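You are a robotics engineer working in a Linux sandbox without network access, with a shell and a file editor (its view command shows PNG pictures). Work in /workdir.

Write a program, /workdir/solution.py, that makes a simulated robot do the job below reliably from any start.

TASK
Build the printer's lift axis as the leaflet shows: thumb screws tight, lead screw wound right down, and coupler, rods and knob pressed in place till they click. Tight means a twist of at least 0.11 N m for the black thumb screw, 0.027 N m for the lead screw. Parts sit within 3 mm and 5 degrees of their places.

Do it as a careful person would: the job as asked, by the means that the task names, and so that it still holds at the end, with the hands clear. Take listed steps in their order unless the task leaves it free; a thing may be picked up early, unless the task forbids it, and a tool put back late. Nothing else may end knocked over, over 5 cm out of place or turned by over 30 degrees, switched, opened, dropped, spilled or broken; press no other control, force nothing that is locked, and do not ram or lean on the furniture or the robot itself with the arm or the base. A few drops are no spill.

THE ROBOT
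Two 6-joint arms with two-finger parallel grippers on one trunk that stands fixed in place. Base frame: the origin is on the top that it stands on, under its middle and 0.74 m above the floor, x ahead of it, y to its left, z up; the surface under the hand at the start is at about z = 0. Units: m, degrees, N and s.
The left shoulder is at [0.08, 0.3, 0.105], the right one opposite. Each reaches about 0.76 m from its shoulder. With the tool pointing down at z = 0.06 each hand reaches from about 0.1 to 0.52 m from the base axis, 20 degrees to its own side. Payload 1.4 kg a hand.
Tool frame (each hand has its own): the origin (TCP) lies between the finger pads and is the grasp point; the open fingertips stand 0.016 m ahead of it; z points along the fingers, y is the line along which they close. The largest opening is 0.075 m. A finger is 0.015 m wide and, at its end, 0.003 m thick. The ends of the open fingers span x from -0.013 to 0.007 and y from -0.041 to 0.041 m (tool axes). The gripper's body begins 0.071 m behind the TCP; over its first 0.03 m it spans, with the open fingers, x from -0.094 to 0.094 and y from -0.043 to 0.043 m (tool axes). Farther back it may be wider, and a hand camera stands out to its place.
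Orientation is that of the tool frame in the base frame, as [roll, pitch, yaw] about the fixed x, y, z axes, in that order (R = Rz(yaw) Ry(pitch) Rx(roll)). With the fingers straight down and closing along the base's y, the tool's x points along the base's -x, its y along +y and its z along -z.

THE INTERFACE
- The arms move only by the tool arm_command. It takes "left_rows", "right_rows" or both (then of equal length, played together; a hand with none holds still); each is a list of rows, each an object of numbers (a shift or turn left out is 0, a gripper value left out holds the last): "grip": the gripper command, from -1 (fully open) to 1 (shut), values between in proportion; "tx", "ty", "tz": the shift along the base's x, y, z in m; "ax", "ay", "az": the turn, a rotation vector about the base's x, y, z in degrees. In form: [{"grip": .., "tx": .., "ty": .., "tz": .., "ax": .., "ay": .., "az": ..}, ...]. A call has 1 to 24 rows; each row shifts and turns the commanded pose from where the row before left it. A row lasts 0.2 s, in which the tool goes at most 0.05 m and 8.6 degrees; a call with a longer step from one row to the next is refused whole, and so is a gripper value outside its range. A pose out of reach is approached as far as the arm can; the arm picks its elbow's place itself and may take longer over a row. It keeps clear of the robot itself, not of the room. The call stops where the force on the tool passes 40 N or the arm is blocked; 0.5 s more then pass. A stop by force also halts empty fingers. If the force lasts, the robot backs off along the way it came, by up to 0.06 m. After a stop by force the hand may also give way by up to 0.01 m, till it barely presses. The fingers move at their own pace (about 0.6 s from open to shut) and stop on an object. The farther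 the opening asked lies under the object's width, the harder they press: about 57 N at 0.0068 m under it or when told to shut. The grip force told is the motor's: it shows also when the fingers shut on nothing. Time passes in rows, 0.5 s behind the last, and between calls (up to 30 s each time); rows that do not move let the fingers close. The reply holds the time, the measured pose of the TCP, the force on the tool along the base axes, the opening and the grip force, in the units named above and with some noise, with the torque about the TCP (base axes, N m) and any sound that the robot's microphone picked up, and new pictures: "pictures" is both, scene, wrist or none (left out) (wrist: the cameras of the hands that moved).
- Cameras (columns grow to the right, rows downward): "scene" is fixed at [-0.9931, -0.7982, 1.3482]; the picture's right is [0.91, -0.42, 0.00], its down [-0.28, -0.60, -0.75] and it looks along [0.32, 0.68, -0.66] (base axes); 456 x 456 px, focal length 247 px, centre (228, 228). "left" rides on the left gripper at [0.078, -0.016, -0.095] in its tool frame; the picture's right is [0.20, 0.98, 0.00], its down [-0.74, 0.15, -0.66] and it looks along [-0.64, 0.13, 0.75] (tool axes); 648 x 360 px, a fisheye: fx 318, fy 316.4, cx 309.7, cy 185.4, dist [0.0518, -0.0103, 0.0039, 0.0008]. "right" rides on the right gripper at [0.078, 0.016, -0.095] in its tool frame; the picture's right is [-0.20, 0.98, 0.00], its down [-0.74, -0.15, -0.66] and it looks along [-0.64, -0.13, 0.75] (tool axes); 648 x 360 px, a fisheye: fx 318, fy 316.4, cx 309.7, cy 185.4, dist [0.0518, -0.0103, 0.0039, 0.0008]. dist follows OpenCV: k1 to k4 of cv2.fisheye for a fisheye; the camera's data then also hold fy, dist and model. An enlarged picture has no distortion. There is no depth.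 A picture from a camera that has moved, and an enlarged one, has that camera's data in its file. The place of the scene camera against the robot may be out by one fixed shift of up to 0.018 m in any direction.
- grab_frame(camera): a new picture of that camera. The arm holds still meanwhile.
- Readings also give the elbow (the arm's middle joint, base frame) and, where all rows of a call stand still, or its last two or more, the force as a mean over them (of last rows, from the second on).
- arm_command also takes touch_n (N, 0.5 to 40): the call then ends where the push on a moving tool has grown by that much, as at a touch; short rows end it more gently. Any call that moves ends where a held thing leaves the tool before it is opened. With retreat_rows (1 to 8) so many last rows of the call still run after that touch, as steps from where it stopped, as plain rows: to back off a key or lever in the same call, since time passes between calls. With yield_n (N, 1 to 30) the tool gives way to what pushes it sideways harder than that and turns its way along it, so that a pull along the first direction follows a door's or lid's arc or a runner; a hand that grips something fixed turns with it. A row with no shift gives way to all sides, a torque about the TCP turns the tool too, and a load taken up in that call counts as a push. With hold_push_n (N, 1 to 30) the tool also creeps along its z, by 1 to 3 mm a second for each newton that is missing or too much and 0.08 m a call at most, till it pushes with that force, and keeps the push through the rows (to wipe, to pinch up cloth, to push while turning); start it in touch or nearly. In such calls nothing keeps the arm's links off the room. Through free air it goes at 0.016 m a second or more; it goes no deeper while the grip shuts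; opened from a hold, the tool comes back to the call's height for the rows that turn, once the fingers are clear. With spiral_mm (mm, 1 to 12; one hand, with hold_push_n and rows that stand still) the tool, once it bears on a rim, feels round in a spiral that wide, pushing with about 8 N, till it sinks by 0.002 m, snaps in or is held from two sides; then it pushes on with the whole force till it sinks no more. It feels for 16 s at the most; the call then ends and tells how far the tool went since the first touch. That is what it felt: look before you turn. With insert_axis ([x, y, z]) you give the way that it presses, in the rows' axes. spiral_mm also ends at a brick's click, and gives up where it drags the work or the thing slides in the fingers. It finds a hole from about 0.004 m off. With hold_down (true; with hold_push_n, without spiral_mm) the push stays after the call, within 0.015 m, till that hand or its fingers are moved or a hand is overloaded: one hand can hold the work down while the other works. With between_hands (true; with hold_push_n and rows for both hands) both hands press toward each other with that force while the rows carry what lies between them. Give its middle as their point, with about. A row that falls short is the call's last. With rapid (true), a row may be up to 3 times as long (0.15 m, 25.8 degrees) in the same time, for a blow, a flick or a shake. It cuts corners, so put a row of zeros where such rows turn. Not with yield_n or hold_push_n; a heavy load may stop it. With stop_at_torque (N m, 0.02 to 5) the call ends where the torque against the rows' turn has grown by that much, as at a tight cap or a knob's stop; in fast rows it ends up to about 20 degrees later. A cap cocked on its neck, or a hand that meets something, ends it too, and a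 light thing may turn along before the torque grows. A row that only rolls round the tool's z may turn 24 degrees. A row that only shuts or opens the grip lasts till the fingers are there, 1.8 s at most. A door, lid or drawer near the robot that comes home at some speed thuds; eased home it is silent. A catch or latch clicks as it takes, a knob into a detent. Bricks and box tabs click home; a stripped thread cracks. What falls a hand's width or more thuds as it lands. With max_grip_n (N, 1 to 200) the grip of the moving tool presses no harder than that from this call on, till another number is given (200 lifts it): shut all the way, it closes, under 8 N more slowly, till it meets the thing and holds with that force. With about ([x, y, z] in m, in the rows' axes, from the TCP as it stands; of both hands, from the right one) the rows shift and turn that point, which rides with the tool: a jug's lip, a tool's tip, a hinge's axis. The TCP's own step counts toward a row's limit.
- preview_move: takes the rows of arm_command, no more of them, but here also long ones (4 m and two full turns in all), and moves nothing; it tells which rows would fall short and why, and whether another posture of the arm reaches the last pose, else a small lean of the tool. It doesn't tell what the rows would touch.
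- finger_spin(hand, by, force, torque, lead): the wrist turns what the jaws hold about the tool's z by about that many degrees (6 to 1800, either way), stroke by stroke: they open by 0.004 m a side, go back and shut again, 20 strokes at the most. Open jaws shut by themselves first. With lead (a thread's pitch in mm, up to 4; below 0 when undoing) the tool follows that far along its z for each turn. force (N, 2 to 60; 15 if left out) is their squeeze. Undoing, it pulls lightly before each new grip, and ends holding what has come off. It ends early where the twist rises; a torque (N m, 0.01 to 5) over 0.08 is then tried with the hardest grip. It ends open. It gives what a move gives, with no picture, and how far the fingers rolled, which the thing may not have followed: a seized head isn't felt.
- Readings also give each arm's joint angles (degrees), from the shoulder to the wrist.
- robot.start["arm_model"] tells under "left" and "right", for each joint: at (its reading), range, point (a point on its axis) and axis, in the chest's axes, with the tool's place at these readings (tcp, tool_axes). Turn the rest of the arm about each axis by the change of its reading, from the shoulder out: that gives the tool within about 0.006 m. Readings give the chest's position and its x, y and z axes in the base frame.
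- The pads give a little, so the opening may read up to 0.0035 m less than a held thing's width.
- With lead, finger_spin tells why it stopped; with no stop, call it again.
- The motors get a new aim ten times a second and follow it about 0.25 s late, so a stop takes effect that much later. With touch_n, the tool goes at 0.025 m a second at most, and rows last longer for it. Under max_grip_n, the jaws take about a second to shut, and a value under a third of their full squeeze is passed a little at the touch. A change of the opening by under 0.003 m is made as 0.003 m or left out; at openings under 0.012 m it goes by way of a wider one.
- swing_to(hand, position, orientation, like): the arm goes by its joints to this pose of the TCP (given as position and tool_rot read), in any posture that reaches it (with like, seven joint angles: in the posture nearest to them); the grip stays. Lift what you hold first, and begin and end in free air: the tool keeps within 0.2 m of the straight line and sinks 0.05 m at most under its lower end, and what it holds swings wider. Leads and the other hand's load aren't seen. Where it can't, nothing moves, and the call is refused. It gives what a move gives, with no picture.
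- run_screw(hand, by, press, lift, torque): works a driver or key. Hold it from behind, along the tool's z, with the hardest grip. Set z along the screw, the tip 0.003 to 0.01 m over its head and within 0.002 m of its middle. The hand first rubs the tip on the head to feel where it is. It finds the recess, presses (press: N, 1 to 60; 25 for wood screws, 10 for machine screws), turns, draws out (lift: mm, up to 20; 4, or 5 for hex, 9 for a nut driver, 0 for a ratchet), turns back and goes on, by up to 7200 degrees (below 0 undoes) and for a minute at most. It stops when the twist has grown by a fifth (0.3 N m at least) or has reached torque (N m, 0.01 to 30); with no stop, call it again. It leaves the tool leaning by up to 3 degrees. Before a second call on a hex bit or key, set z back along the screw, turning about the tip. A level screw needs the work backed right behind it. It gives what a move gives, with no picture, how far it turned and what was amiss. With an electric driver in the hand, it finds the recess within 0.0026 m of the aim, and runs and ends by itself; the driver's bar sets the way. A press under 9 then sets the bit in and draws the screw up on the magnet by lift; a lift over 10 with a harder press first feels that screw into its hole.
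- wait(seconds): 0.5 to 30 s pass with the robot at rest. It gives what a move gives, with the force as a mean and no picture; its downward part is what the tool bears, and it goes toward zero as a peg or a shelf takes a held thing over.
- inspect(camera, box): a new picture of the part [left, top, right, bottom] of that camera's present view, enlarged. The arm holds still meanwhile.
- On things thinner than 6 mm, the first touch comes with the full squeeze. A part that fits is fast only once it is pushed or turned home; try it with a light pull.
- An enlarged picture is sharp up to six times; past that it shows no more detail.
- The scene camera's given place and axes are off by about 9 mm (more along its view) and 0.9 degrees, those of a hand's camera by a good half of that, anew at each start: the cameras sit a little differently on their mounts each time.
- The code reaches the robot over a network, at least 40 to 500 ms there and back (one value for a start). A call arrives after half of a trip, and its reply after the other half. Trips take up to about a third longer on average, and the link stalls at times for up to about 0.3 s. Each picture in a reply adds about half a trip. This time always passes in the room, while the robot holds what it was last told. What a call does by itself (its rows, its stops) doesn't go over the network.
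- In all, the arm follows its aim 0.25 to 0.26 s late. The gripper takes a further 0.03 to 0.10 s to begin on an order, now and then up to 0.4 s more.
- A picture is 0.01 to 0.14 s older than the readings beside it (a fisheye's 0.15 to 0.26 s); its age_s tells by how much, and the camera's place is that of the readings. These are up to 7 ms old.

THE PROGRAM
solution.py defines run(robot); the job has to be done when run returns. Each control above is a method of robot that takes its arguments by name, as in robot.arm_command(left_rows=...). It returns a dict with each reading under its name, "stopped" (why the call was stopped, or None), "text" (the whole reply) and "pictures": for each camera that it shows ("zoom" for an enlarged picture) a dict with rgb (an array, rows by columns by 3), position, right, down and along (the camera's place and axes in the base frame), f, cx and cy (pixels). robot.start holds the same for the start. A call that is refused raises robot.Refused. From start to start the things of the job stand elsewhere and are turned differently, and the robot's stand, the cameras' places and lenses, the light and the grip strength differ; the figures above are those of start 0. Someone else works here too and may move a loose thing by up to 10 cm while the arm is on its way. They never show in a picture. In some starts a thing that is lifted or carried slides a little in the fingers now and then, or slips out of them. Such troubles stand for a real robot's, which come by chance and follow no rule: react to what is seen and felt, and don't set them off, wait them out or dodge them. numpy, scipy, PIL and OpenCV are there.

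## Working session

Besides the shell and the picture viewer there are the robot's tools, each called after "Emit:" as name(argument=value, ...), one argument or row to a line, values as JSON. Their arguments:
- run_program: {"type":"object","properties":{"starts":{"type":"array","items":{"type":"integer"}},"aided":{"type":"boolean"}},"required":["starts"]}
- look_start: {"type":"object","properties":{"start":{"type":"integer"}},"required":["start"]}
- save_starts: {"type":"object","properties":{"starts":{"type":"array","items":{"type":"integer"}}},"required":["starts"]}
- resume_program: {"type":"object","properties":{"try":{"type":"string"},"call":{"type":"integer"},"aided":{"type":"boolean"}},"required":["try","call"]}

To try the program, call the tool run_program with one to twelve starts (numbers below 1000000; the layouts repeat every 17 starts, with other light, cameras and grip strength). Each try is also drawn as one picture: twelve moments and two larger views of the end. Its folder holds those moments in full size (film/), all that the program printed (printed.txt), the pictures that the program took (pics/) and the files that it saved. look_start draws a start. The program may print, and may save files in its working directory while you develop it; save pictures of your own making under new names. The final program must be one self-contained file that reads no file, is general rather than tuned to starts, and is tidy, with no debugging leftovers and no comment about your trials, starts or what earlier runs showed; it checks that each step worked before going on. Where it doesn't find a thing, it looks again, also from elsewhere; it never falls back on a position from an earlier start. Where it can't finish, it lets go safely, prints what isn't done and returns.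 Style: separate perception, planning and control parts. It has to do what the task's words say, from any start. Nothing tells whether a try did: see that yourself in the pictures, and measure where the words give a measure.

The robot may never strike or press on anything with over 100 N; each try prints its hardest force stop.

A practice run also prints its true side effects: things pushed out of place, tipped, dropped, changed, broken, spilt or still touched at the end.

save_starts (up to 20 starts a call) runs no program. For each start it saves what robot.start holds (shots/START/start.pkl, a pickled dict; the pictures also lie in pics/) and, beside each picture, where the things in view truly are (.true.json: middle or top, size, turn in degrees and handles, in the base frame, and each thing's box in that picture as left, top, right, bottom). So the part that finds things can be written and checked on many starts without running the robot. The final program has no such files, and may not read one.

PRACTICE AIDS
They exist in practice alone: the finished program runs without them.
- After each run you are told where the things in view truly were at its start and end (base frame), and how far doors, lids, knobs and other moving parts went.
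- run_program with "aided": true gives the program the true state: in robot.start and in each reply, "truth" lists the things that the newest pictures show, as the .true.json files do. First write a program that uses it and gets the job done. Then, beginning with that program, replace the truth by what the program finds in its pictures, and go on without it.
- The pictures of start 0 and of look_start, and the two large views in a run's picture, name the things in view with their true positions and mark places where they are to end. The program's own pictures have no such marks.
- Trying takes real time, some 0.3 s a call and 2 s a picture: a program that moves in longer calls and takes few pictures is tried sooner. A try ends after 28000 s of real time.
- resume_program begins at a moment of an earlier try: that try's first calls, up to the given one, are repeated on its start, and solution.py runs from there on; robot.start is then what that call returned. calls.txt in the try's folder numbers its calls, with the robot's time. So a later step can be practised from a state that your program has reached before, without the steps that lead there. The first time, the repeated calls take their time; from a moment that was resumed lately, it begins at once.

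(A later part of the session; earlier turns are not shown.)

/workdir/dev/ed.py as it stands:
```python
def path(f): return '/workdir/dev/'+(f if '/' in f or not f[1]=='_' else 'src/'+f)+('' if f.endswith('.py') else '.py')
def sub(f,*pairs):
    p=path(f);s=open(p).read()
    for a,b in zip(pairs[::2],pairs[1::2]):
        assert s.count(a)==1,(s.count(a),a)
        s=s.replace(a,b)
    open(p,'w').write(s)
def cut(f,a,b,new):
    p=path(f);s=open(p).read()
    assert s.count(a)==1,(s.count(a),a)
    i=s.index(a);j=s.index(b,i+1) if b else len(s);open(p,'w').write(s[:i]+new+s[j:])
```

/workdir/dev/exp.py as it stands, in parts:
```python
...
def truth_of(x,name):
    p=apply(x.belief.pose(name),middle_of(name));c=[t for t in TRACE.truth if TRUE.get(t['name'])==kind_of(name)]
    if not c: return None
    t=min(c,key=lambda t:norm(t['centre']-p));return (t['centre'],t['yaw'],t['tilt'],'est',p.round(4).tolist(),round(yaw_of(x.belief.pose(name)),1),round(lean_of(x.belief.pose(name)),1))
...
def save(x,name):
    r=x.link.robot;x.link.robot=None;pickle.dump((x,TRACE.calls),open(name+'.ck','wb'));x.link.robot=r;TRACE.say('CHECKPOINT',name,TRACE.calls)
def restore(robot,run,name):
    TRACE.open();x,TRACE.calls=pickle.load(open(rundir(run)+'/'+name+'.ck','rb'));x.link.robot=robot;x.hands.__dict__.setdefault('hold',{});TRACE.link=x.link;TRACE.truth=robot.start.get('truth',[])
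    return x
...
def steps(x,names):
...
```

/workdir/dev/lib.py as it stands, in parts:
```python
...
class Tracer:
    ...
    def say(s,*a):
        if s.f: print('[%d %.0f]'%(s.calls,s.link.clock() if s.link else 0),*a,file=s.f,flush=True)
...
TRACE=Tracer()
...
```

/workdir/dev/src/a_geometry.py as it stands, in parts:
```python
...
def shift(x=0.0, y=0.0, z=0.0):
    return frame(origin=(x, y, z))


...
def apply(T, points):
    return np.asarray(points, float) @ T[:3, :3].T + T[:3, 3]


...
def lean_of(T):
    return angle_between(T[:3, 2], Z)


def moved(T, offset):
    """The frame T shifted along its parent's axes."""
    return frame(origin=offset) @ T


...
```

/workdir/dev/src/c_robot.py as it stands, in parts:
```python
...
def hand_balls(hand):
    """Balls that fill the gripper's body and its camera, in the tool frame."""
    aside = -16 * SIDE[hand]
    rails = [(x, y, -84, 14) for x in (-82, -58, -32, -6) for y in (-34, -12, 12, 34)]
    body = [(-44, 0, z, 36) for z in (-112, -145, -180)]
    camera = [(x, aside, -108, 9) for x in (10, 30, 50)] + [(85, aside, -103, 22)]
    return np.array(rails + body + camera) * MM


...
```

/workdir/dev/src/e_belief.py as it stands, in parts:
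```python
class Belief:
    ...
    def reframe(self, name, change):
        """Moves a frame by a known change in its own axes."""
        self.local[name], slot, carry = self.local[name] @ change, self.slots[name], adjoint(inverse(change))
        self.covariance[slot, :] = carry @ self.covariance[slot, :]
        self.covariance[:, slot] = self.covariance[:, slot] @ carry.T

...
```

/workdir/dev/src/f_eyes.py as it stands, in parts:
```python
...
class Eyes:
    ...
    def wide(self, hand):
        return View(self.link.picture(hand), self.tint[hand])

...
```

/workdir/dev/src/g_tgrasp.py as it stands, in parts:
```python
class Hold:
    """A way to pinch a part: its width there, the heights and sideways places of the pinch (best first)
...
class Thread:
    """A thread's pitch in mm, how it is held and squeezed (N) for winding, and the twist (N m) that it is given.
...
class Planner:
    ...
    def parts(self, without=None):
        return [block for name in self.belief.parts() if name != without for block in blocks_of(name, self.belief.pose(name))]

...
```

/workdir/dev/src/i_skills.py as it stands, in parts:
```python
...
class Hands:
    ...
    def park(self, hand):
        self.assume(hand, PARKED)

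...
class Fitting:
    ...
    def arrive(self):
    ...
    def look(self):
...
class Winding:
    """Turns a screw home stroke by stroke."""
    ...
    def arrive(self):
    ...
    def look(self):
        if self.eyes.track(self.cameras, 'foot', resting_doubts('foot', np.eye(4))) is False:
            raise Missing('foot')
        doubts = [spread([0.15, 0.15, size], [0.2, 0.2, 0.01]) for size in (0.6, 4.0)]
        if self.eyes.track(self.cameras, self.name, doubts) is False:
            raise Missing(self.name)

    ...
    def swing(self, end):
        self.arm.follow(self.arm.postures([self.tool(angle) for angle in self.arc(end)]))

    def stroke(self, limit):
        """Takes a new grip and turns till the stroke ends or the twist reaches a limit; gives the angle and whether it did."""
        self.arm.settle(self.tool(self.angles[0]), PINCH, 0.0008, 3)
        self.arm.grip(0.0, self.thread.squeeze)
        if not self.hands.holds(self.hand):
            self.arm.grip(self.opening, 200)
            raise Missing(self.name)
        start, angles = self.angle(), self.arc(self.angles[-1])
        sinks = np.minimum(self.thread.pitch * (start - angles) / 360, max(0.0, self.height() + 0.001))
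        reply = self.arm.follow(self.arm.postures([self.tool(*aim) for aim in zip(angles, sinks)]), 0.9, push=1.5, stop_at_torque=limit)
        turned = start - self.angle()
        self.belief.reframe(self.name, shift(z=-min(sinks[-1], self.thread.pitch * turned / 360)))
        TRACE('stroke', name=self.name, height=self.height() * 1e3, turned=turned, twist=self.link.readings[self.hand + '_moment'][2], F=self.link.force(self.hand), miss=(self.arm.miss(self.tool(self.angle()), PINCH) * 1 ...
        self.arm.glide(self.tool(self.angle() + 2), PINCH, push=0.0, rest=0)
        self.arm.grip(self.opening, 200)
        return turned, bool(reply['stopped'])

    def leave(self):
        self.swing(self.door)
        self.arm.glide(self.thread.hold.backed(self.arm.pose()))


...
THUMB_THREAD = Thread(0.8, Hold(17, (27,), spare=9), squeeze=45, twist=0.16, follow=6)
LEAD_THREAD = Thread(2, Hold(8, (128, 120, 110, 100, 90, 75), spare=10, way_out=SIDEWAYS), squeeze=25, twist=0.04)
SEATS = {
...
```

View /tmp/a.png

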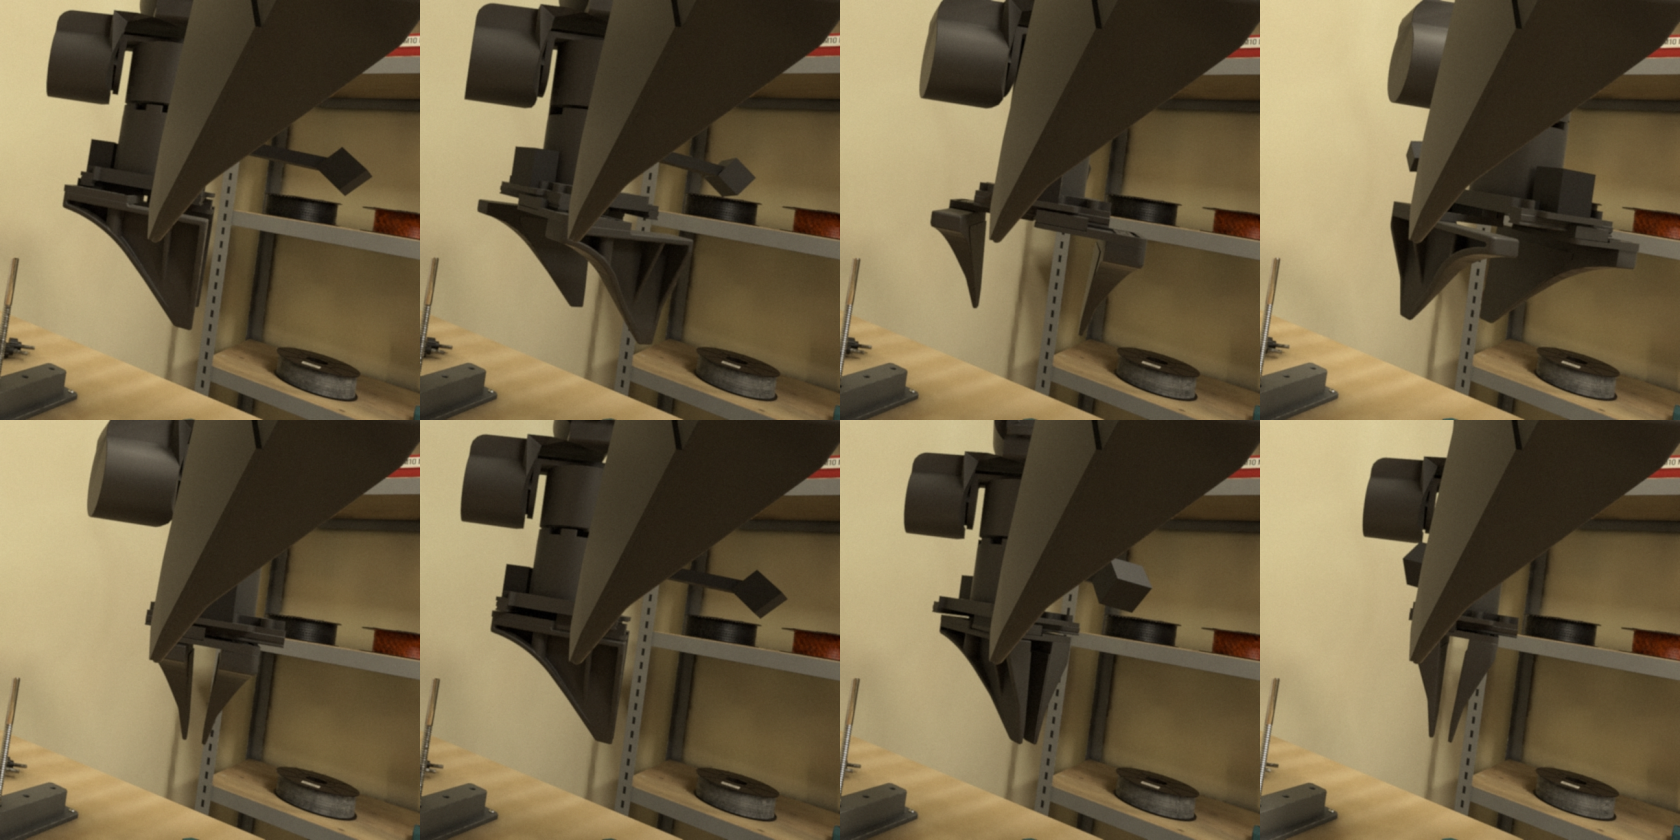

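```bash
cd /workdir/dev; python3 - <<'E'
from ed import *
sub('c_robot',"""    body = [(-44, 0, z, 36)""","""    racks = [(x, y, -66, 6) for x in (2, -10) for y in (-22, -11, 0, 11, 22)]
    body = [(-44, 0, z, 36)""","rails + body + camera","racks + rails + body + camera")
sub('i_skills',"Thread(2, Hold(8, (128, 120, 110, 100, 90, 75), spare=10, way_out=SIDEWAYS), squeeze=25, twist=0.04)","Thread(8, Hold(8, (128, 120, 112, 104), spare=14, way_out=SIDEWAYS), squeeze=30, twist=0.04)",
"0.9, push=1.5, stop_at_torque=limit)","0.9, push=0.5, **({'stop_at_torque': limit} if limit else {}))")
E
cat > ../solution.py <<'E'
import sys; sys.path.insert(0,'/workdir/dev')
from exp import *
@guarded
def run(robot):
    x=restore(robot,'030_start3','lead screw');b=x.belief
    b.reframe('foot',shift(z=-0.002))
    for n in b.parts():
        if b.parent[n]=='foot': b.local[n]=moved(b.local[n],0.002*Z)
    w=Winding(x.hands,'lead screw',SEATS['lead screw'])
    TRACE.say('plan',w.hand,w.angles,w.door,apply(w.grasp,PINCH),180-lean_of(w.grasp))
    w.arrive()
    n=int(1440/np.ptp(w.angles))+3
    for k in range(n+2):
        w.swing(w.angles[0])
        if k%2==0:
            w.look();TRACE.say('truth',truth_of(x,'lead screw'))
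        if k==n: w.thread.squeeze=42
        w.stroke(None)
    w.leave();save(x,'wound')
    steps(x,['top block','knob'])
    for h in HANDS: x.hands.park(h)
    x.eyes.wide('left');x.eyes.wide('right')
E
```

```text
(no output)
```

Emit:
resume_program(
  try="030_start3",
  call=475,
  aided=true,
)

```text
start 3: the program ran to its end; ended at 1063 s after 253 calls; force stops 0; side effects: none; picture: runs/032_start3/film.png
truly, at the start (base frame, m): axis foot middle [0.283, -0.061, 0.023], turned -80.0 degrees; lift motor middle [0.391, 0.055, 0.03], turned -92.0 degrees; motor strap middle [0.255, 0.181, 0.004], turned -116.0 degrees; stop sleeve middle [0.231, -0.181, 0.03], turned -173.0 degrees; stop sleeve middle [0.191, 0.071, 0.03], turned -48.0 degrees; brass bushing middle [0.386, -0.072, 0.012], turned 156.0 degrees; lift carriage middle [0.284, -0.264, 0.01], turned -143.0 degrees; top block middle [0.067, -0.129, 0.009], turned -137.0 degrees; black thumb screw middle [0.412, -0.262, 0.026], turned 90.0 degrees; guide rod middle [0.412, -0.136, 0.09], turned 90.0 degrees; black thumb screw middle [0.406, -0.354, 0.009], turned -76.0 degrees; guide rod middle [0.412, -0.178, 0.09], turned 90.0 degrees; shaft coupler middle [0.268, 0.073, 0.01], turned 39.0 degrees; lead screw middle [0.412, -0.22, 0.073], turned 90.0 degrees; jog knob middle [0.318, 0.083, 0.009], turned 126.0 degrees; filament drive wheel middle [0.38, 0.372, 0.009], turned 90.0 degrees
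truly, at the end (base frame, m): axis foot middle [0.283, -0.061, 0.023], turned -80.0 degrees; stop sleeve middle [0.276, -0.019, 0.058], turned 6.0 degrees; lift carriage middle [0.283, -0.06, 0.098], turned -80.0 degrees; top block middle [0.283, -0.06, 0.175], turned 100.0 degrees; black thumb screw middle [0.412, -0.262, 0.026], turned 90.0 degrees; black thumb screw middle [0.406, -0.354, 0.009], turned -76.0 degrees; lead screw middle [0.283, -0.06, 0.138], turned -4.0 degrees; jog knob middle [0.283, -0.06, 0.202], turned 136.0 degrees; ring gear middle [0.264, 0.476, 0.015], turned -82.0 degrees; output carrier middle [0.247, 0.385, 0.018], turned -105.0 degrees; output bearing middle [0.317, 0.372, 0.004], turned 90.0 degrees; gearbox cover middle [0.374, 0.459, 0.007], turned -100.0 degrees; filament drive wheel middle [0.38, 0.372, 0.009], turned 90.0 degrees; planet carrier middle [0.247, 0.715, 0.014], turned -70.0 degrees; leaflet middle [0.591, 0.6, 0.133], turned -90.0 degrees
```

```bash
cd /workdir; W=190 dev/lg 032_start3 | sed 's/name=lead screw//'
```

```text
[475 668] plan right [-240. -250. -260. -270. -280. -290. -300. -310. -320. -330. -340. -350. -360. -370. -380.] -290.0 [0.    0.    0.112] 19.99999999999997
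[487 683] truth ([0.283, -0.061, 0.17], -5.0, 0, 'est', [0.2811, -0.0586, 0.1671], 175.1, 0.2)
[490 692] stroke  height=27.4622 turned=140.0026 twist=0.02 F=[ 0.  -3.2  0.7] miss=[ 0.5  0.2 -3.9]
[495 706] stroke  height=24.348 turned=140.1445 twist=0.04 F=[-0.1 -2.1  1.2] miss=[ 0.7 -0.4 -3.7]
[501 712] truth ([0.283, -0.061, 0.164], 78.0, 0, 'est', [0.2814, -0.0585, 0.1613], 175.3, 0.4)
[503 720] stroke  height=21.6367 turned=140.0696 twist=0.04 F=[-0.7 -2.3 -1.2] miss=[ 1.  -0.7 -3.2]
[509 734] stroke  height=18.5212 turned=140.2024 twist=0.02 F=[-0.3 -2.5  0. ] miss=[ 0.1  0.1 -3.6]
[515 741] truth ([0.283, -0.06, 0.157], 161.0, 0, 'est', [0.2818, -0.0583, 0.1549], 175.2, 0.6)
[517 748] stroke  height=15.1967 turned=140.2283 twist=0.0 F=[ 1.2 -2.6 -0.3] miss=[ 0.8 -0.5 -3.6]
[522 762] stroke  height=12.0858 turned=139.9954 twist=0.01 F=[-0.5 -1.8 -0.2] miss=[ 0.4 -0.8 -3.8]
[528 769] truth ([0.283, -0.061, 0.151], -116.0, 0, 'est', [0.2812, -0.0583, 0.1487], 175.2, 0.7)
[530 777] stroke  height=8.9886 turned=140.1217 twist=0.04 F=[ 0.  -1.6  0. ] miss=[ 0.2 -0.8 -3.4]
[535 790] stroke  height=5.8821 turned=139.8014 twist=-0.01 F=[-0.3 -2.1  0.2] miss=[ 1.7 -0.4 -3.4]
[541 798] truth ([0.283, -0.06, 0.145], -33.0, 0, 'est', [0.2815, -0.0577, 0.1425], 175.2, 1.0)
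[543 805] stroke  height=2.7239 turned=140.0563 twist=0.04 F=[ 1.4 -2.2  0.7] miss=[ 1.1 -0.9 -3.7]
[548 819] stroke  height=-0.3803 turned=139.7084 twist=0.04 F=[-0.6 -1.3  0.2] miss=[ 1.6 -1.2 -3. ]
[554 826] truth ([0.283, -0.06, 0.139], 50.0, 0, 'est', [0.2815, -0.0574, 0.1363], 175.2, 1.2)
[556 833] stroke  height=-0.9999 turned=139.7734 twist=0.17 F=[ 1.5 -0.7  0.9] miss=[ 2.  -1.8 -0.5]
[561 847] stroke  height=-1.0 turned=139.6567 twist=0.09 F=[ 0.3 -1.9  0.2] miss=[ 2.  -1.8 -0.1]
[567 854] truth ([0.284, -0.06, 0.138], -3.0, 0, 'est', [0.2817, -0.0572, 0.1351], 175.3, 1.3)
[570 863] stroke  height=-1.5315 turned=139.7261 twist=0.12 F=[ 0.1 -2.4  0. ] miss=[ 0.6 -2.6  0.9]
[575 876] stroke  height=-1.5315 turned=139.621 twist=0.09 F=[ 0.2 -1.9 -0.2] miss=[ 2.  -2.9  0.8]
[581 883] truth ([0.284, -0.06, 0.138], -4.0, 0, 'est', [0.2817, -0.0569, 0.135], 175.2, 1.4)
[585 893] stroke  height=-1.7203 turned=139.8627 twist=0.1 F=[-0.7 -2.7 -0.5] miss=[ 0.1 -1.7 -1.5]
[589 900] CHECKPOINT wound 589
[589 900] move name=top block hand=right cost=2.7021 tilt=20.0 pinch=[0.    0.    0.011] relay=False
[601 913] SETTLE [[0.3, 0.9, -1.1], [1.2, 0.3, -1.2], [0.9, 0.8, -1.3], [-0.3, -1.8, -1.4], [1.0, 3.0, 1.0], [-0.7, 0.4, -1.0]] dq [ 0.03  0.14  0.13 -0.34 -0.3  -0.3 ] q [ 75.   8. 127.  58
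[602 914] gripped name=top block w=0.0335 miss=[-0.6 -0.8 -1.3]
[603 916] CHECKPOINT held top block 603
[621 934] enter name=top block attempt=0 miss=0.6416 past=6.4496 F=[ 1.9 -0.8 -0.3]
[624 938] enter name=top block attempt=0 miss=0.1182 past=0.9939 F=[0.4 0.1 2.8]
[635 946] enter name=top block attempt=1 miss=0.0057 past=0.8724 F=[ 0.8 -1.4  2. ]
[641 953] enter name=top block attempt=2 miss=0.4122 past=0.0481 F=[ 1.4 -2.8  4.3]
[646 958] enter name=top block attempt=3 miss=0.5257 past=1.246 F=[ 1.5 -0.7  3.9]
[653 966] enter name=top block attempt=4 miss=0.1584 past=0.1593 F=[ 2.2 -1.2  2.9]
[660 974] enter name=top block attempt=5 miss=0.3718 past=1.3088 F=[ 1.  -0.6  3.3]
[668 983] enter name=top block attempt=6 miss=0.7286 past=-0.3266 F=[ 1.6 -2.5  4. ]
[674 990] enter name=top block attempt=7 miss=0.1229 past=4.9156 F=[2.6 0.  1.2]
[676 993] lowered name=top block height=-0.8322 floor=0.0 F=[ 1.7  1.4 -0.3]
[680 995] seated name=top block seen=True off=[-0.3  0.8 -1.8  0.6  0.3  0.1]
[680 995] truth top block ([0.284, -0.06, 0.175], 100.0, 0, 'est', [0.282, -0.0589, 0.1743], -79.8, 0.8) ([0.283, -0.061, 0.023], -80.0, 0, 'est', [0.2817, -0.0589, 0.0223], 100.2, 0.2)
[680 995] CHECKPOINT top block 680
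[680 995] move name=knob hand=right cost=1.9389 tilt=20.0 pinch=[0.    0.    0.011] relay=False
[690 1012] gripped name=knob w=0.0246 miss=[0.1 1.1 0.1]
[691 1014] CHECKPOINT held knob 691
[710 1035] SETTLE [[-0.6, -1.7, 0.3], [0.4, -0.4, -0.1], [0.2, -0.7, 0.1], [-0.5, -0.6, 0.2], [0.2, -0.6, -2.8], [-1.0, -1.0, -0.4], [-1.3, 0.8, 0.0], [-0.1, -1.4, -1.9], [-1.4, 0.1, -2.2], 
[711 1037] enter name=knob attempt=0 miss=1.5463 past=8.4366 F=[1.9 1.2 1.5]
[713 1039] lowered name=knob height=2.7675 floor=2.0 F=[ 2.1 -1.1  4.4]
[714 1041] press push=4.0 height=2.6573 F=[-1.6 -1.   1.2] lat=[ 0.1 -0.3]
[715 1043] press push=7.0 height=2.9176 F=[ 0.  -0.3  8.3] lat=[0.5 0.2]
[716 1044] press push=10.0 height=3.0886 F=[-0.2  0.5  9.1] lat=[0.1 0. ]
[717 1046] press push=13.0 height=3.2863 F=[ 0.5 -1.3 12. ] lat=[0.4 0.8]
[718 1048] press push=16.0 height=3.3502 F=[ 0.7  1.4 15.6] lat=[0.  0.7]
[719 1048]   reply arm_command {} None ['heard: snap']
[719 1050] press push=19.0 height=2.5816 F=[-1.7 -0.1 17.5] lat=[0.3 0.4]
[724 1055] seated name=knob seen=True off=[ 1.   1.2  1.4  0.3  0.2 -0. ]
[724 1055] truth knob ([0.283, -0.06, 0.202], 136.0, 0, 'est', [0.2823, -0.0582, 0.1998], 55.1, 0.3) ([0.283, -0.061, 0.023], -80.0, 0, 'est', [0.2832, -0.0592, 0.0225], 100.1, 0.2)
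[724 1055] CHECKPOINT knob 724
```

```bash
cd /workdir/dev; wc -l src/*; cat src/a_geometry* src/b_shapes* src/b_tparts*
```

```text
   137 src/a_geometry.py
   118 src/b_shapes.py
   128 src/b_tparts.py
   170 src/c_robot.py
   264 src/d_edges.py
   160 src/e_belief.py
   252 src/f_eyes.py
   137 src/f_map.py
   180 src/g_plan.py
   283 src/g_tgrasp.py
   197 src/h_control.py
   357 src/i_skills.py
   180 src/j_find.py
    68 src/j_job.py
  2631 total
"""Builds the printer's lift axis with two arms, guided by the wrist cameras.

Parts of the program: geometry, models of the parts and the robot, perception,
planning, control, and the steps of the leaflet. Lengths are in m, angles in degrees.
"""
import copy
import itertools

import cv2
import numpy as np
from scipy.ndimage import distance_transform_edt, map_coordinates
from scipy.sparse.csgraph import dijkstra
from scipy.spatial import ConvexHull
from scipy.spatial.distance import cdist
from scipy.spatial.transform import Rotation

# ======================================================================================
# Geometry
# ======================================================================================

MM = 0.001
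X, Y, Z = np.eye(3)


def unit(v):
    v = np.asarray(v, float)
    return v / np.maximum(np.linalg.norm(v, axis=-1, keepdims=True), 1e-12)


def norm(v):
    return float(np.linalg.norm(v))


def wrap(angle, period=360.0):
    return (angle + period / 2) % period - period / 2


def heading(v):
    return float(np.degrees(np.arctan2(v[1], v[0])))


def angle_between(a, b):
    return float(np.degrees(np.arccos(np.clip(unit(a) @ unit(b), -1, 1))))


def frame(rotation=None, origin=None):
    T = np.eye(4)
    if rotation is not None:
        T[:3, :3] = rotation
    if origin is not None:
        T[:3, 3] = origin
    return T


def shift(x=0.0, y=0.0, z=0.0):
    return frame(origin=(x, y, z))


def turn(axis, angle):
    return frame(cv2.Rodrigues(unit(axis) * np.radians(angle))[0])


def inverse(T):
    return frame(T[:3, :3].T, -T[:3, :3].T @ T[:3, 3])


def apply(T, points):
    return np.asarray(points, float) @ T[:3, :3].T + T[:3, 3]


def from_twist(d):
    """A frame from a shift and a rotation vector in radians."""
    return frame(cv2.Rodrigues(np.asarray(d[3:6], float))[0], d[:3])


def to_twist(T):
    R = T[:3, :3]
    w = np.array([R[2, 1] - R[1, 2], R[0, 2] - R[2, 0], R[1, 0] - R[0, 1]]) / 2
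    cos = (R[0, 0] + R[1, 1] + R[2, 2] - 1) / 2
    if cos < -0.9:
        w = Rotation.from_matrix(R).as_rotvec()
    else:
        sin = np.sqrt(w @ w)
        w = w * (np.arctan2(sin, cos) / sin if sin > 1e-9 else 1.0)
    return np.concatenate([T[:3, 3], w])


def skew(v):
    return np.array([[0, -v[2], v[1]], [v[2], 0, -v[0]], [-v[1], v[0], 0.0]])


def adjoint(T):
    """Carries a twist from the axes of T into those of its parent."""
    A = np.zeros((6, 6))
    A[:3, :3] = A[3:, 3:] = T[:3, :3]
    A[:3, 3:] = skew(T[:3, 3]) @ T[:3, :3]
    return A


def spread(shifts, turns, about=(0, 0, 0)):
    """Covariance of a twist from its standard deviations in mm and in degrees about a point."""
    root = adjoint(shift(*about)) * np.r_[np.broadcast_to(shifts, 3) * MM, np.radians(np.broadcast_to(turns, 3))]
    return root @ root.T


def carried(T, covariance):
    """The covariance of a twist of T, in the axes of its parent."""
    return adjoint(T) @ covariance @ adjoint(T).T


def on_table(x, y, yaw=0.0, z=0.0):
    return shift(x, y, z) @ turn(Z, yaw)


def yaw_of(T):
    return heading(T[:3, 0])


def lean_of(T):
    return angle_between(T[:3, 2], Z)


def moved(T, offset):
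    """The frame T shifted along its parent's axes."""
    return frame(origin=offset) @ T


def between(A, B, share):
    """The frame that lies so far along the straight way from A to B."""
    return A @ from_twist(to_twist(inverse(A) @ B) * share)


def upright(T):
    """The frame T swung about its origin till its z points straight up."""
    axis = np.cross(T[:3, 2], Z)
    swing = turn(axis, lean_of(T)) if norm(axis) > 1e-9 else np.eye(4)
    return frame(swing[:3, :3] @ T[:3, :3], T[:3, 3])


# ======================================================================================
# Models of the parts
# ======================================================================================

class Solid:
    """A convex upright prism or cylinder; its sizes are given in mm."""

    def __init__(self, outline, z0, z1, colour, holes=(), under=(), bevel=0.4):
        self.circle = np.array(outline, float) * MM if np.ndim(outline) == 1 else None
        self.outline = self.polygon(outline)
        self.holes = [(self.polygon(h), np.ndim(h) == 1, on_top) for on_top, these in ((True, holes), (False, under))
                      for h in these]
        self.z0, self.z1, self.bevel = z0 * MM, z1 * MM, bevel * MM
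        self.colour = colour
        sides = np.roll(self.outline, -1, 0) - self.outline
        self.outward = unit(np.c_[sides[:, 1], -sides[:, 0], np.zeros(len(sides))])
        self.normals = np.vstack([self.outward, Z, -Z])
        self.offsets = np.r_[(self.outward[:, :2] * self.outline).sum(1), self.z1, -self.z0]

    @staticmethod
    def polygon(outline):
        if np.ndim(outline) == 2:
            return np.array(outline, float) * MM
        a = np.linspace(0, 2 * np.pi, 28, endpoint=False)
        return (np.array(outline[:2]) + outline[2] * np.c_[np.cos(a), np.sin(a)]) * MM

    def cast(self, eye, rays):
        """Distance along each ray to the solid (inf for a miss) and the face that is hit."""
        return cast_convex(self.normals, self.offsets, eye, rays)

    def in_hole(self, points, faces):
        inside = np.zeros(len(points), bool)
        for hole, _, on_top in self.holes:
            sides = np.roll(hole, -1, 0) - hole
            d = points[:, None, :2] - hole
            inside |= (sides[:, 0] * d[..., 1] - sides[:, 1] * d[..., 0] > 0).all(1) & (
                faces == len(self.normals) - 1 - on_top)
        return inside

    def edges(self, eye, spacing):
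        """Points and tangents on the edges that face the eye; at a slant the far end of steel is lost in what it mirrors."""
        found = []
        top, bottom, cut = eye[2] > self.z1, eye[2] < self.z0, self.bevel / 2
        for z, seen in ((self.z1 - cut, top), (self.z0 + cut, bottom)):
            if self.circle is not None:
                p, t = along_circle(self.circle[:2], self.circle[2] - cut, z, spacing)
            else:
                p, t = along_polygon(self.outline, z, spacing)
                p -= cut * np.cross(t, Z)
            keep = seen | ((np.cross(t, Z) * (eye - p)).sum(1) > 0)
            if self.colour == 'steel' and not seen:
                keep &= np.abs(unit(eye - p)[:, 2]) < 0.75
            found.append((p[keep], t[keep]))
        if self.circle is not None:
            to_eye = eye[:2] - self.circle[:2]
            half = np.arccos(min(1.0, self.circle[2] / max(norm(to_eye), 1e-6)))
            a = np.arctan2(to_eye[1], to_eye[0]) + np.array([-half, half])
            corners = self.circle[:2] + self.circle[2] * np.c_[np.cos(a), np.sin(a)]
        else:
            facing = self.outward @ eye > self.offsets[:-2]
            corners = self.outline[facing != np.roll(facing, 1)]
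        found += [along_line(np.r_[c, self.z0], np.r_[c, self.z1], spacing) for c in corners]
        for hole, is_round, on_top in self.holes:
            if top if on_top else bottom:
                z, centre = self.z1 - cut if on_top else self.z0 + cut, hole.mean(0)
                found.append(along_circle(centre, norm(hole[0] - centre), z, spacing) if is_round
                             else along_polygon(hole, z, spacing))
        return np.vstack([f[0] for f in found]), np.vstack([f[1] for f in found])


class Hull:
    """A convex body, given by its corners, that hides things from the camera."""

    def __init__(self, corners, colour):
        planes = np.unique(ConvexHull(corners).equations.round(7), axis=0)
        self.normals, self.offsets = planes[:, :3], -planes[:, 3]
        self.colour, self.holes = colour, ()

    def cast(self, eye, rays):
        return cast_convex(self.normals, self.offsets, eye, rays)


def cast_convex(normals, offsets, eye, rays):
    slope = rays @ normals.T
    t = (offsets - normals @ eye) / np.where(np.abs(slope) < 1e-9, 1e-9, slope)
    entering = np.where(slope < 0, t, -np.inf)
    enter, leave = entering.max(1), np.where(slope >= 0, t, np.inf).min(1)
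    return np.where((enter < leave) & (enter > 0), enter, np.inf), entering.argmax(1)


def along_line(a, b, spacing):
    n = max(1, int(round(norm(b - a) / spacing)))
    return a + np.outer((np.arange(n) + 0.5) / n, b - a), np.tile(unit(b - a), (n, 1))


def along_polygon(corners, z, spacing):
    lines = [along_line(np.r_[a, z], np.r_[b, z], spacing)
             for a, b in zip(corners, np.roll(corners, -1, 0))]
    return np.vstack([line[0] for line in lines]), np.vstack([line[1] for line in lines])


def along_circle(centre, radius, z, spacing):
    n = max(16, int(2 * np.pi * radius / spacing))
    a = (np.arange(n) + 0.5) * 2 * np.pi / n
    points = np.c_[centre[0] + radius * np.cos(a), centre[1] + radius * np.sin(a), np.full(n, z)]
    return points, np.c_[-np.sin(a), np.cos(a), np.zeros(n)]


def octagon(length, width, corner):
    a, b, c = length / 2, width / 2, corner
    return [(a, c - b), (a, b - c), (a - c, b), (c - a, b),
            (-a, b - c), (-a, c - b), (c - a, -b), (a - c, -b)]


def disc(diameter, x=0.0, y=0.0):
    return (x, y, diameter / 2)


def bar(colour, z0, z1, holes=()):
    return Solid(octagon(116, 34, 8), z0, z1, colour, holes=holes, bevel=0.7)


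POST_Y, ROD_X = 31.0, 42.0
SHAPES = {
    'foot': [Solid(octagon(150, 86, 6), 2, 8, 'dark', bevel=0.7),
             Solid(octagon(116, 54.2, 8), 8, 28, 'teal', bevel=0.7,
                   holes=[octagon(42.7, 42.7, 3.5), disc(10.1, ROD_X), disc(10.1, -ROD_X)]),
             *(Solid(disc(14, 0, y), 8, 45.4, 'teal', holes=[disc(5.6, 0, y)], bevel=0.7) for y in (POST_Y, -POST_Y))],
    'motor': [Solid(octagon(42, 42, 4), 0, 8.5, 'alloy'), Solid(octagon(41.8, 41.8, 6), 8.5, 29.6, 'dark'),
              Solid(octagon(42, 42, 4), 29.6, 38, 'alloy',
                    holes=[disc(3, x, y) for x in (-15.5, 15.5) for y in (-15.5, 15.5)]),
              Solid(disc(22.3), 38, 40, 'alloy'), Solid(disc(5), 40, 60, 'steel')],
    'strap': [Solid(octagon(78, 34, 7), 0, 8.2, 'orange', bevel=0.7,
                    holes=[disc(22.4), disc(5.2, POST_Y), disc(5.2, -POST_Y)])],
    'screw': [Solid(disc(4.8), 0, 16, 'steel'), Solid(disc(9.8), 16, 21, 'dark'), Solid(disc(16.4), 21, 32, 'dark')],
    'coupler': [Solid(disc(19), 0, 25, 'blue', bevel=0.8, holes=[disc(8.8)], under=[disc(5.6)])],
    'rod': [Solid(disc(10), 0, 159, 'steel', bevel=0.1), Solid(disc(10.05), 159, 167.8, 'dark', bevel=0.1),
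            Solid(disc(9.95), 167.8, 168.8, 'steel', bevel=0.1), Solid(disc(7.6), 168.8, 170, 'steel', bevel=0.1)],
    'sleeve': [Solid(disc(20), 0, 60, 'white', holes=[disc(11.8)], under=[disc(11.8)])],
    'carriage': [bar('orange', 0, 16, [disc(14.9, ROD_X), disc(14.9, -ROD_X)]),
                 Solid(disc(21.5), 16, 20.2, 'gold', holes=[disc(10.3)])],
    'bushing': [Solid(disc(14.8), 0, 15, 'gold'), Solid(disc(21), 15, 24, 'gold', holes=[disc(11.7)])],
    'lead screw': [Solid(disc(8), 0, 135, 'steel')],
    'top block': [bar('teal', 0, 18), Solid(disc(22), 18, 19, 'steel', holes=[disc(8.5)])],
    'knob': [Solid(disc(25.2), 0, 17, 'red', under=[disc(9)])],
    'stand': [Solid(octagon(220, 42, 4), 0, 4.5, 'slate'),
              Solid(octagon(196, 25, 4), 4.5, 25.5, 'slate',
                    holes=[disc(11.5, 84), disc(11.5, 42), disc(9.3), disc(5.4, -42), disc(5.4, -84)])],
}


def kind_of(name):
    return name.rstrip(' 12')


def shape_of(name):
    return SHAPES[kind_of(name)]


def bounds(solids):
    """Lowest and highest corner of the box round the solids."""
    corners = np.vstack([np.c_[s.outline, np.full(len(s.outline), z)] for s in solids for z in (s.z0, s.z1)])
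    return corners.min(0), corners.max(0)


def middle_of(name):
    return sum(bounds(shape_of(name))) / 2


def corners_of(solids):
    return np.array(list(itertools.product(*np.array(bounds(solids)).T)))


def part_balls(name):
    """Balls (x, y, z, radius) that fill a part."""
    balls = []
    for solid in shape_of(name):
        low, high = bounds([solid])
        radius = float(np.clip((high - low).min() / 2, 0.004, 0.011))
        spans = [np.linspace(a + radius, b - radius, 1 + int((b - a) / radius / 2)) if b - a > 2.4 * radius
                 else [(a + b) / 2] for a, b in zip(low, high)]
        balls += [(*centre, radius) for centre in itertools.product(*spans)]
    return np.array(balls)


SYMMETRY = {'foot': 2, 'motor': 4, 'strap': 2, 'carriage': 2, 'top block': 2, 'stand': 2}


def symmetry_of(name):
    """How many turns about its upright axis leave a part the same; 0 for a round one."""
    return SYMMETRY.get(kind_of(name), 0)


def roughness_of(name):
    """How far a part's outline strays from its model; knurled ones stray more."""
    return (0.4 if kind_of(name) in ('screw', 'knob') else 0.2) * MM


def top_of(name):
    return bounds(shape_of(name))[1] * Z


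def is_long(name):
    return top_of(name)[2] > 0.1


def end_for_end(name):
    return shift(*top_of(name)) @ turn(Y, 180)


def main_solid(name):
    return max(shape_of(name), key=lambda solid: np.prod(np.subtract(*bounds([solid])[::-1])))


def heart_of(name):
    return sum(bounds([main_solid(name)])) / 2


def reach_of(name):
    return float(np.linalg.norm(corners_of(shape_of(name)) - heart_of(name), axis=1).max())


def is_lying(pose):
    return 30 < lean_of(pose) < 150


def yaws_of(name, rest, step_):
    """Turns about the vertical, so many degrees apart, that tell a part's poses in one way of resting apart."""
    if symmetry_of(name) or is_lying(rest):
        return np.arange(0, 360 / (symmetry_of(name) or 1), step_)
    return np.zeros(1)


def resting_poses(name):
    """The ways a part can rest on the table, as frames from the spot under its heart; upright first."""
    if symmetry_of(name):
        return [np.eye(4)]
    profile = np.array([(side * s.circle[2], z) for s in shape_of(name) for side in (-1, 1) for z in (s.z0, s.z1)])
    hull, poses = ConvexHull(profile), []
    for (out, up, offset), (a, b) in zip(hull.equations, hull.simplices):
        if out > -1e-6 and norm(profile[a] - profile[b]) > max(0.008, 0.3 * -offset, 0.1 * np.ptp(profile[:, 1])):
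            T = shift(z=-offset) @ turn(Y, np.degrees(np.arctan2(out, -up)))
            poses.append(moved(T, -apply(T, heart_of(name)) * [1, 1, 0]))
    return [T for T in sorted(poses, key=lean_of) if lean_of(T) < 150 or kind_of(name) != 'sleeve']
```

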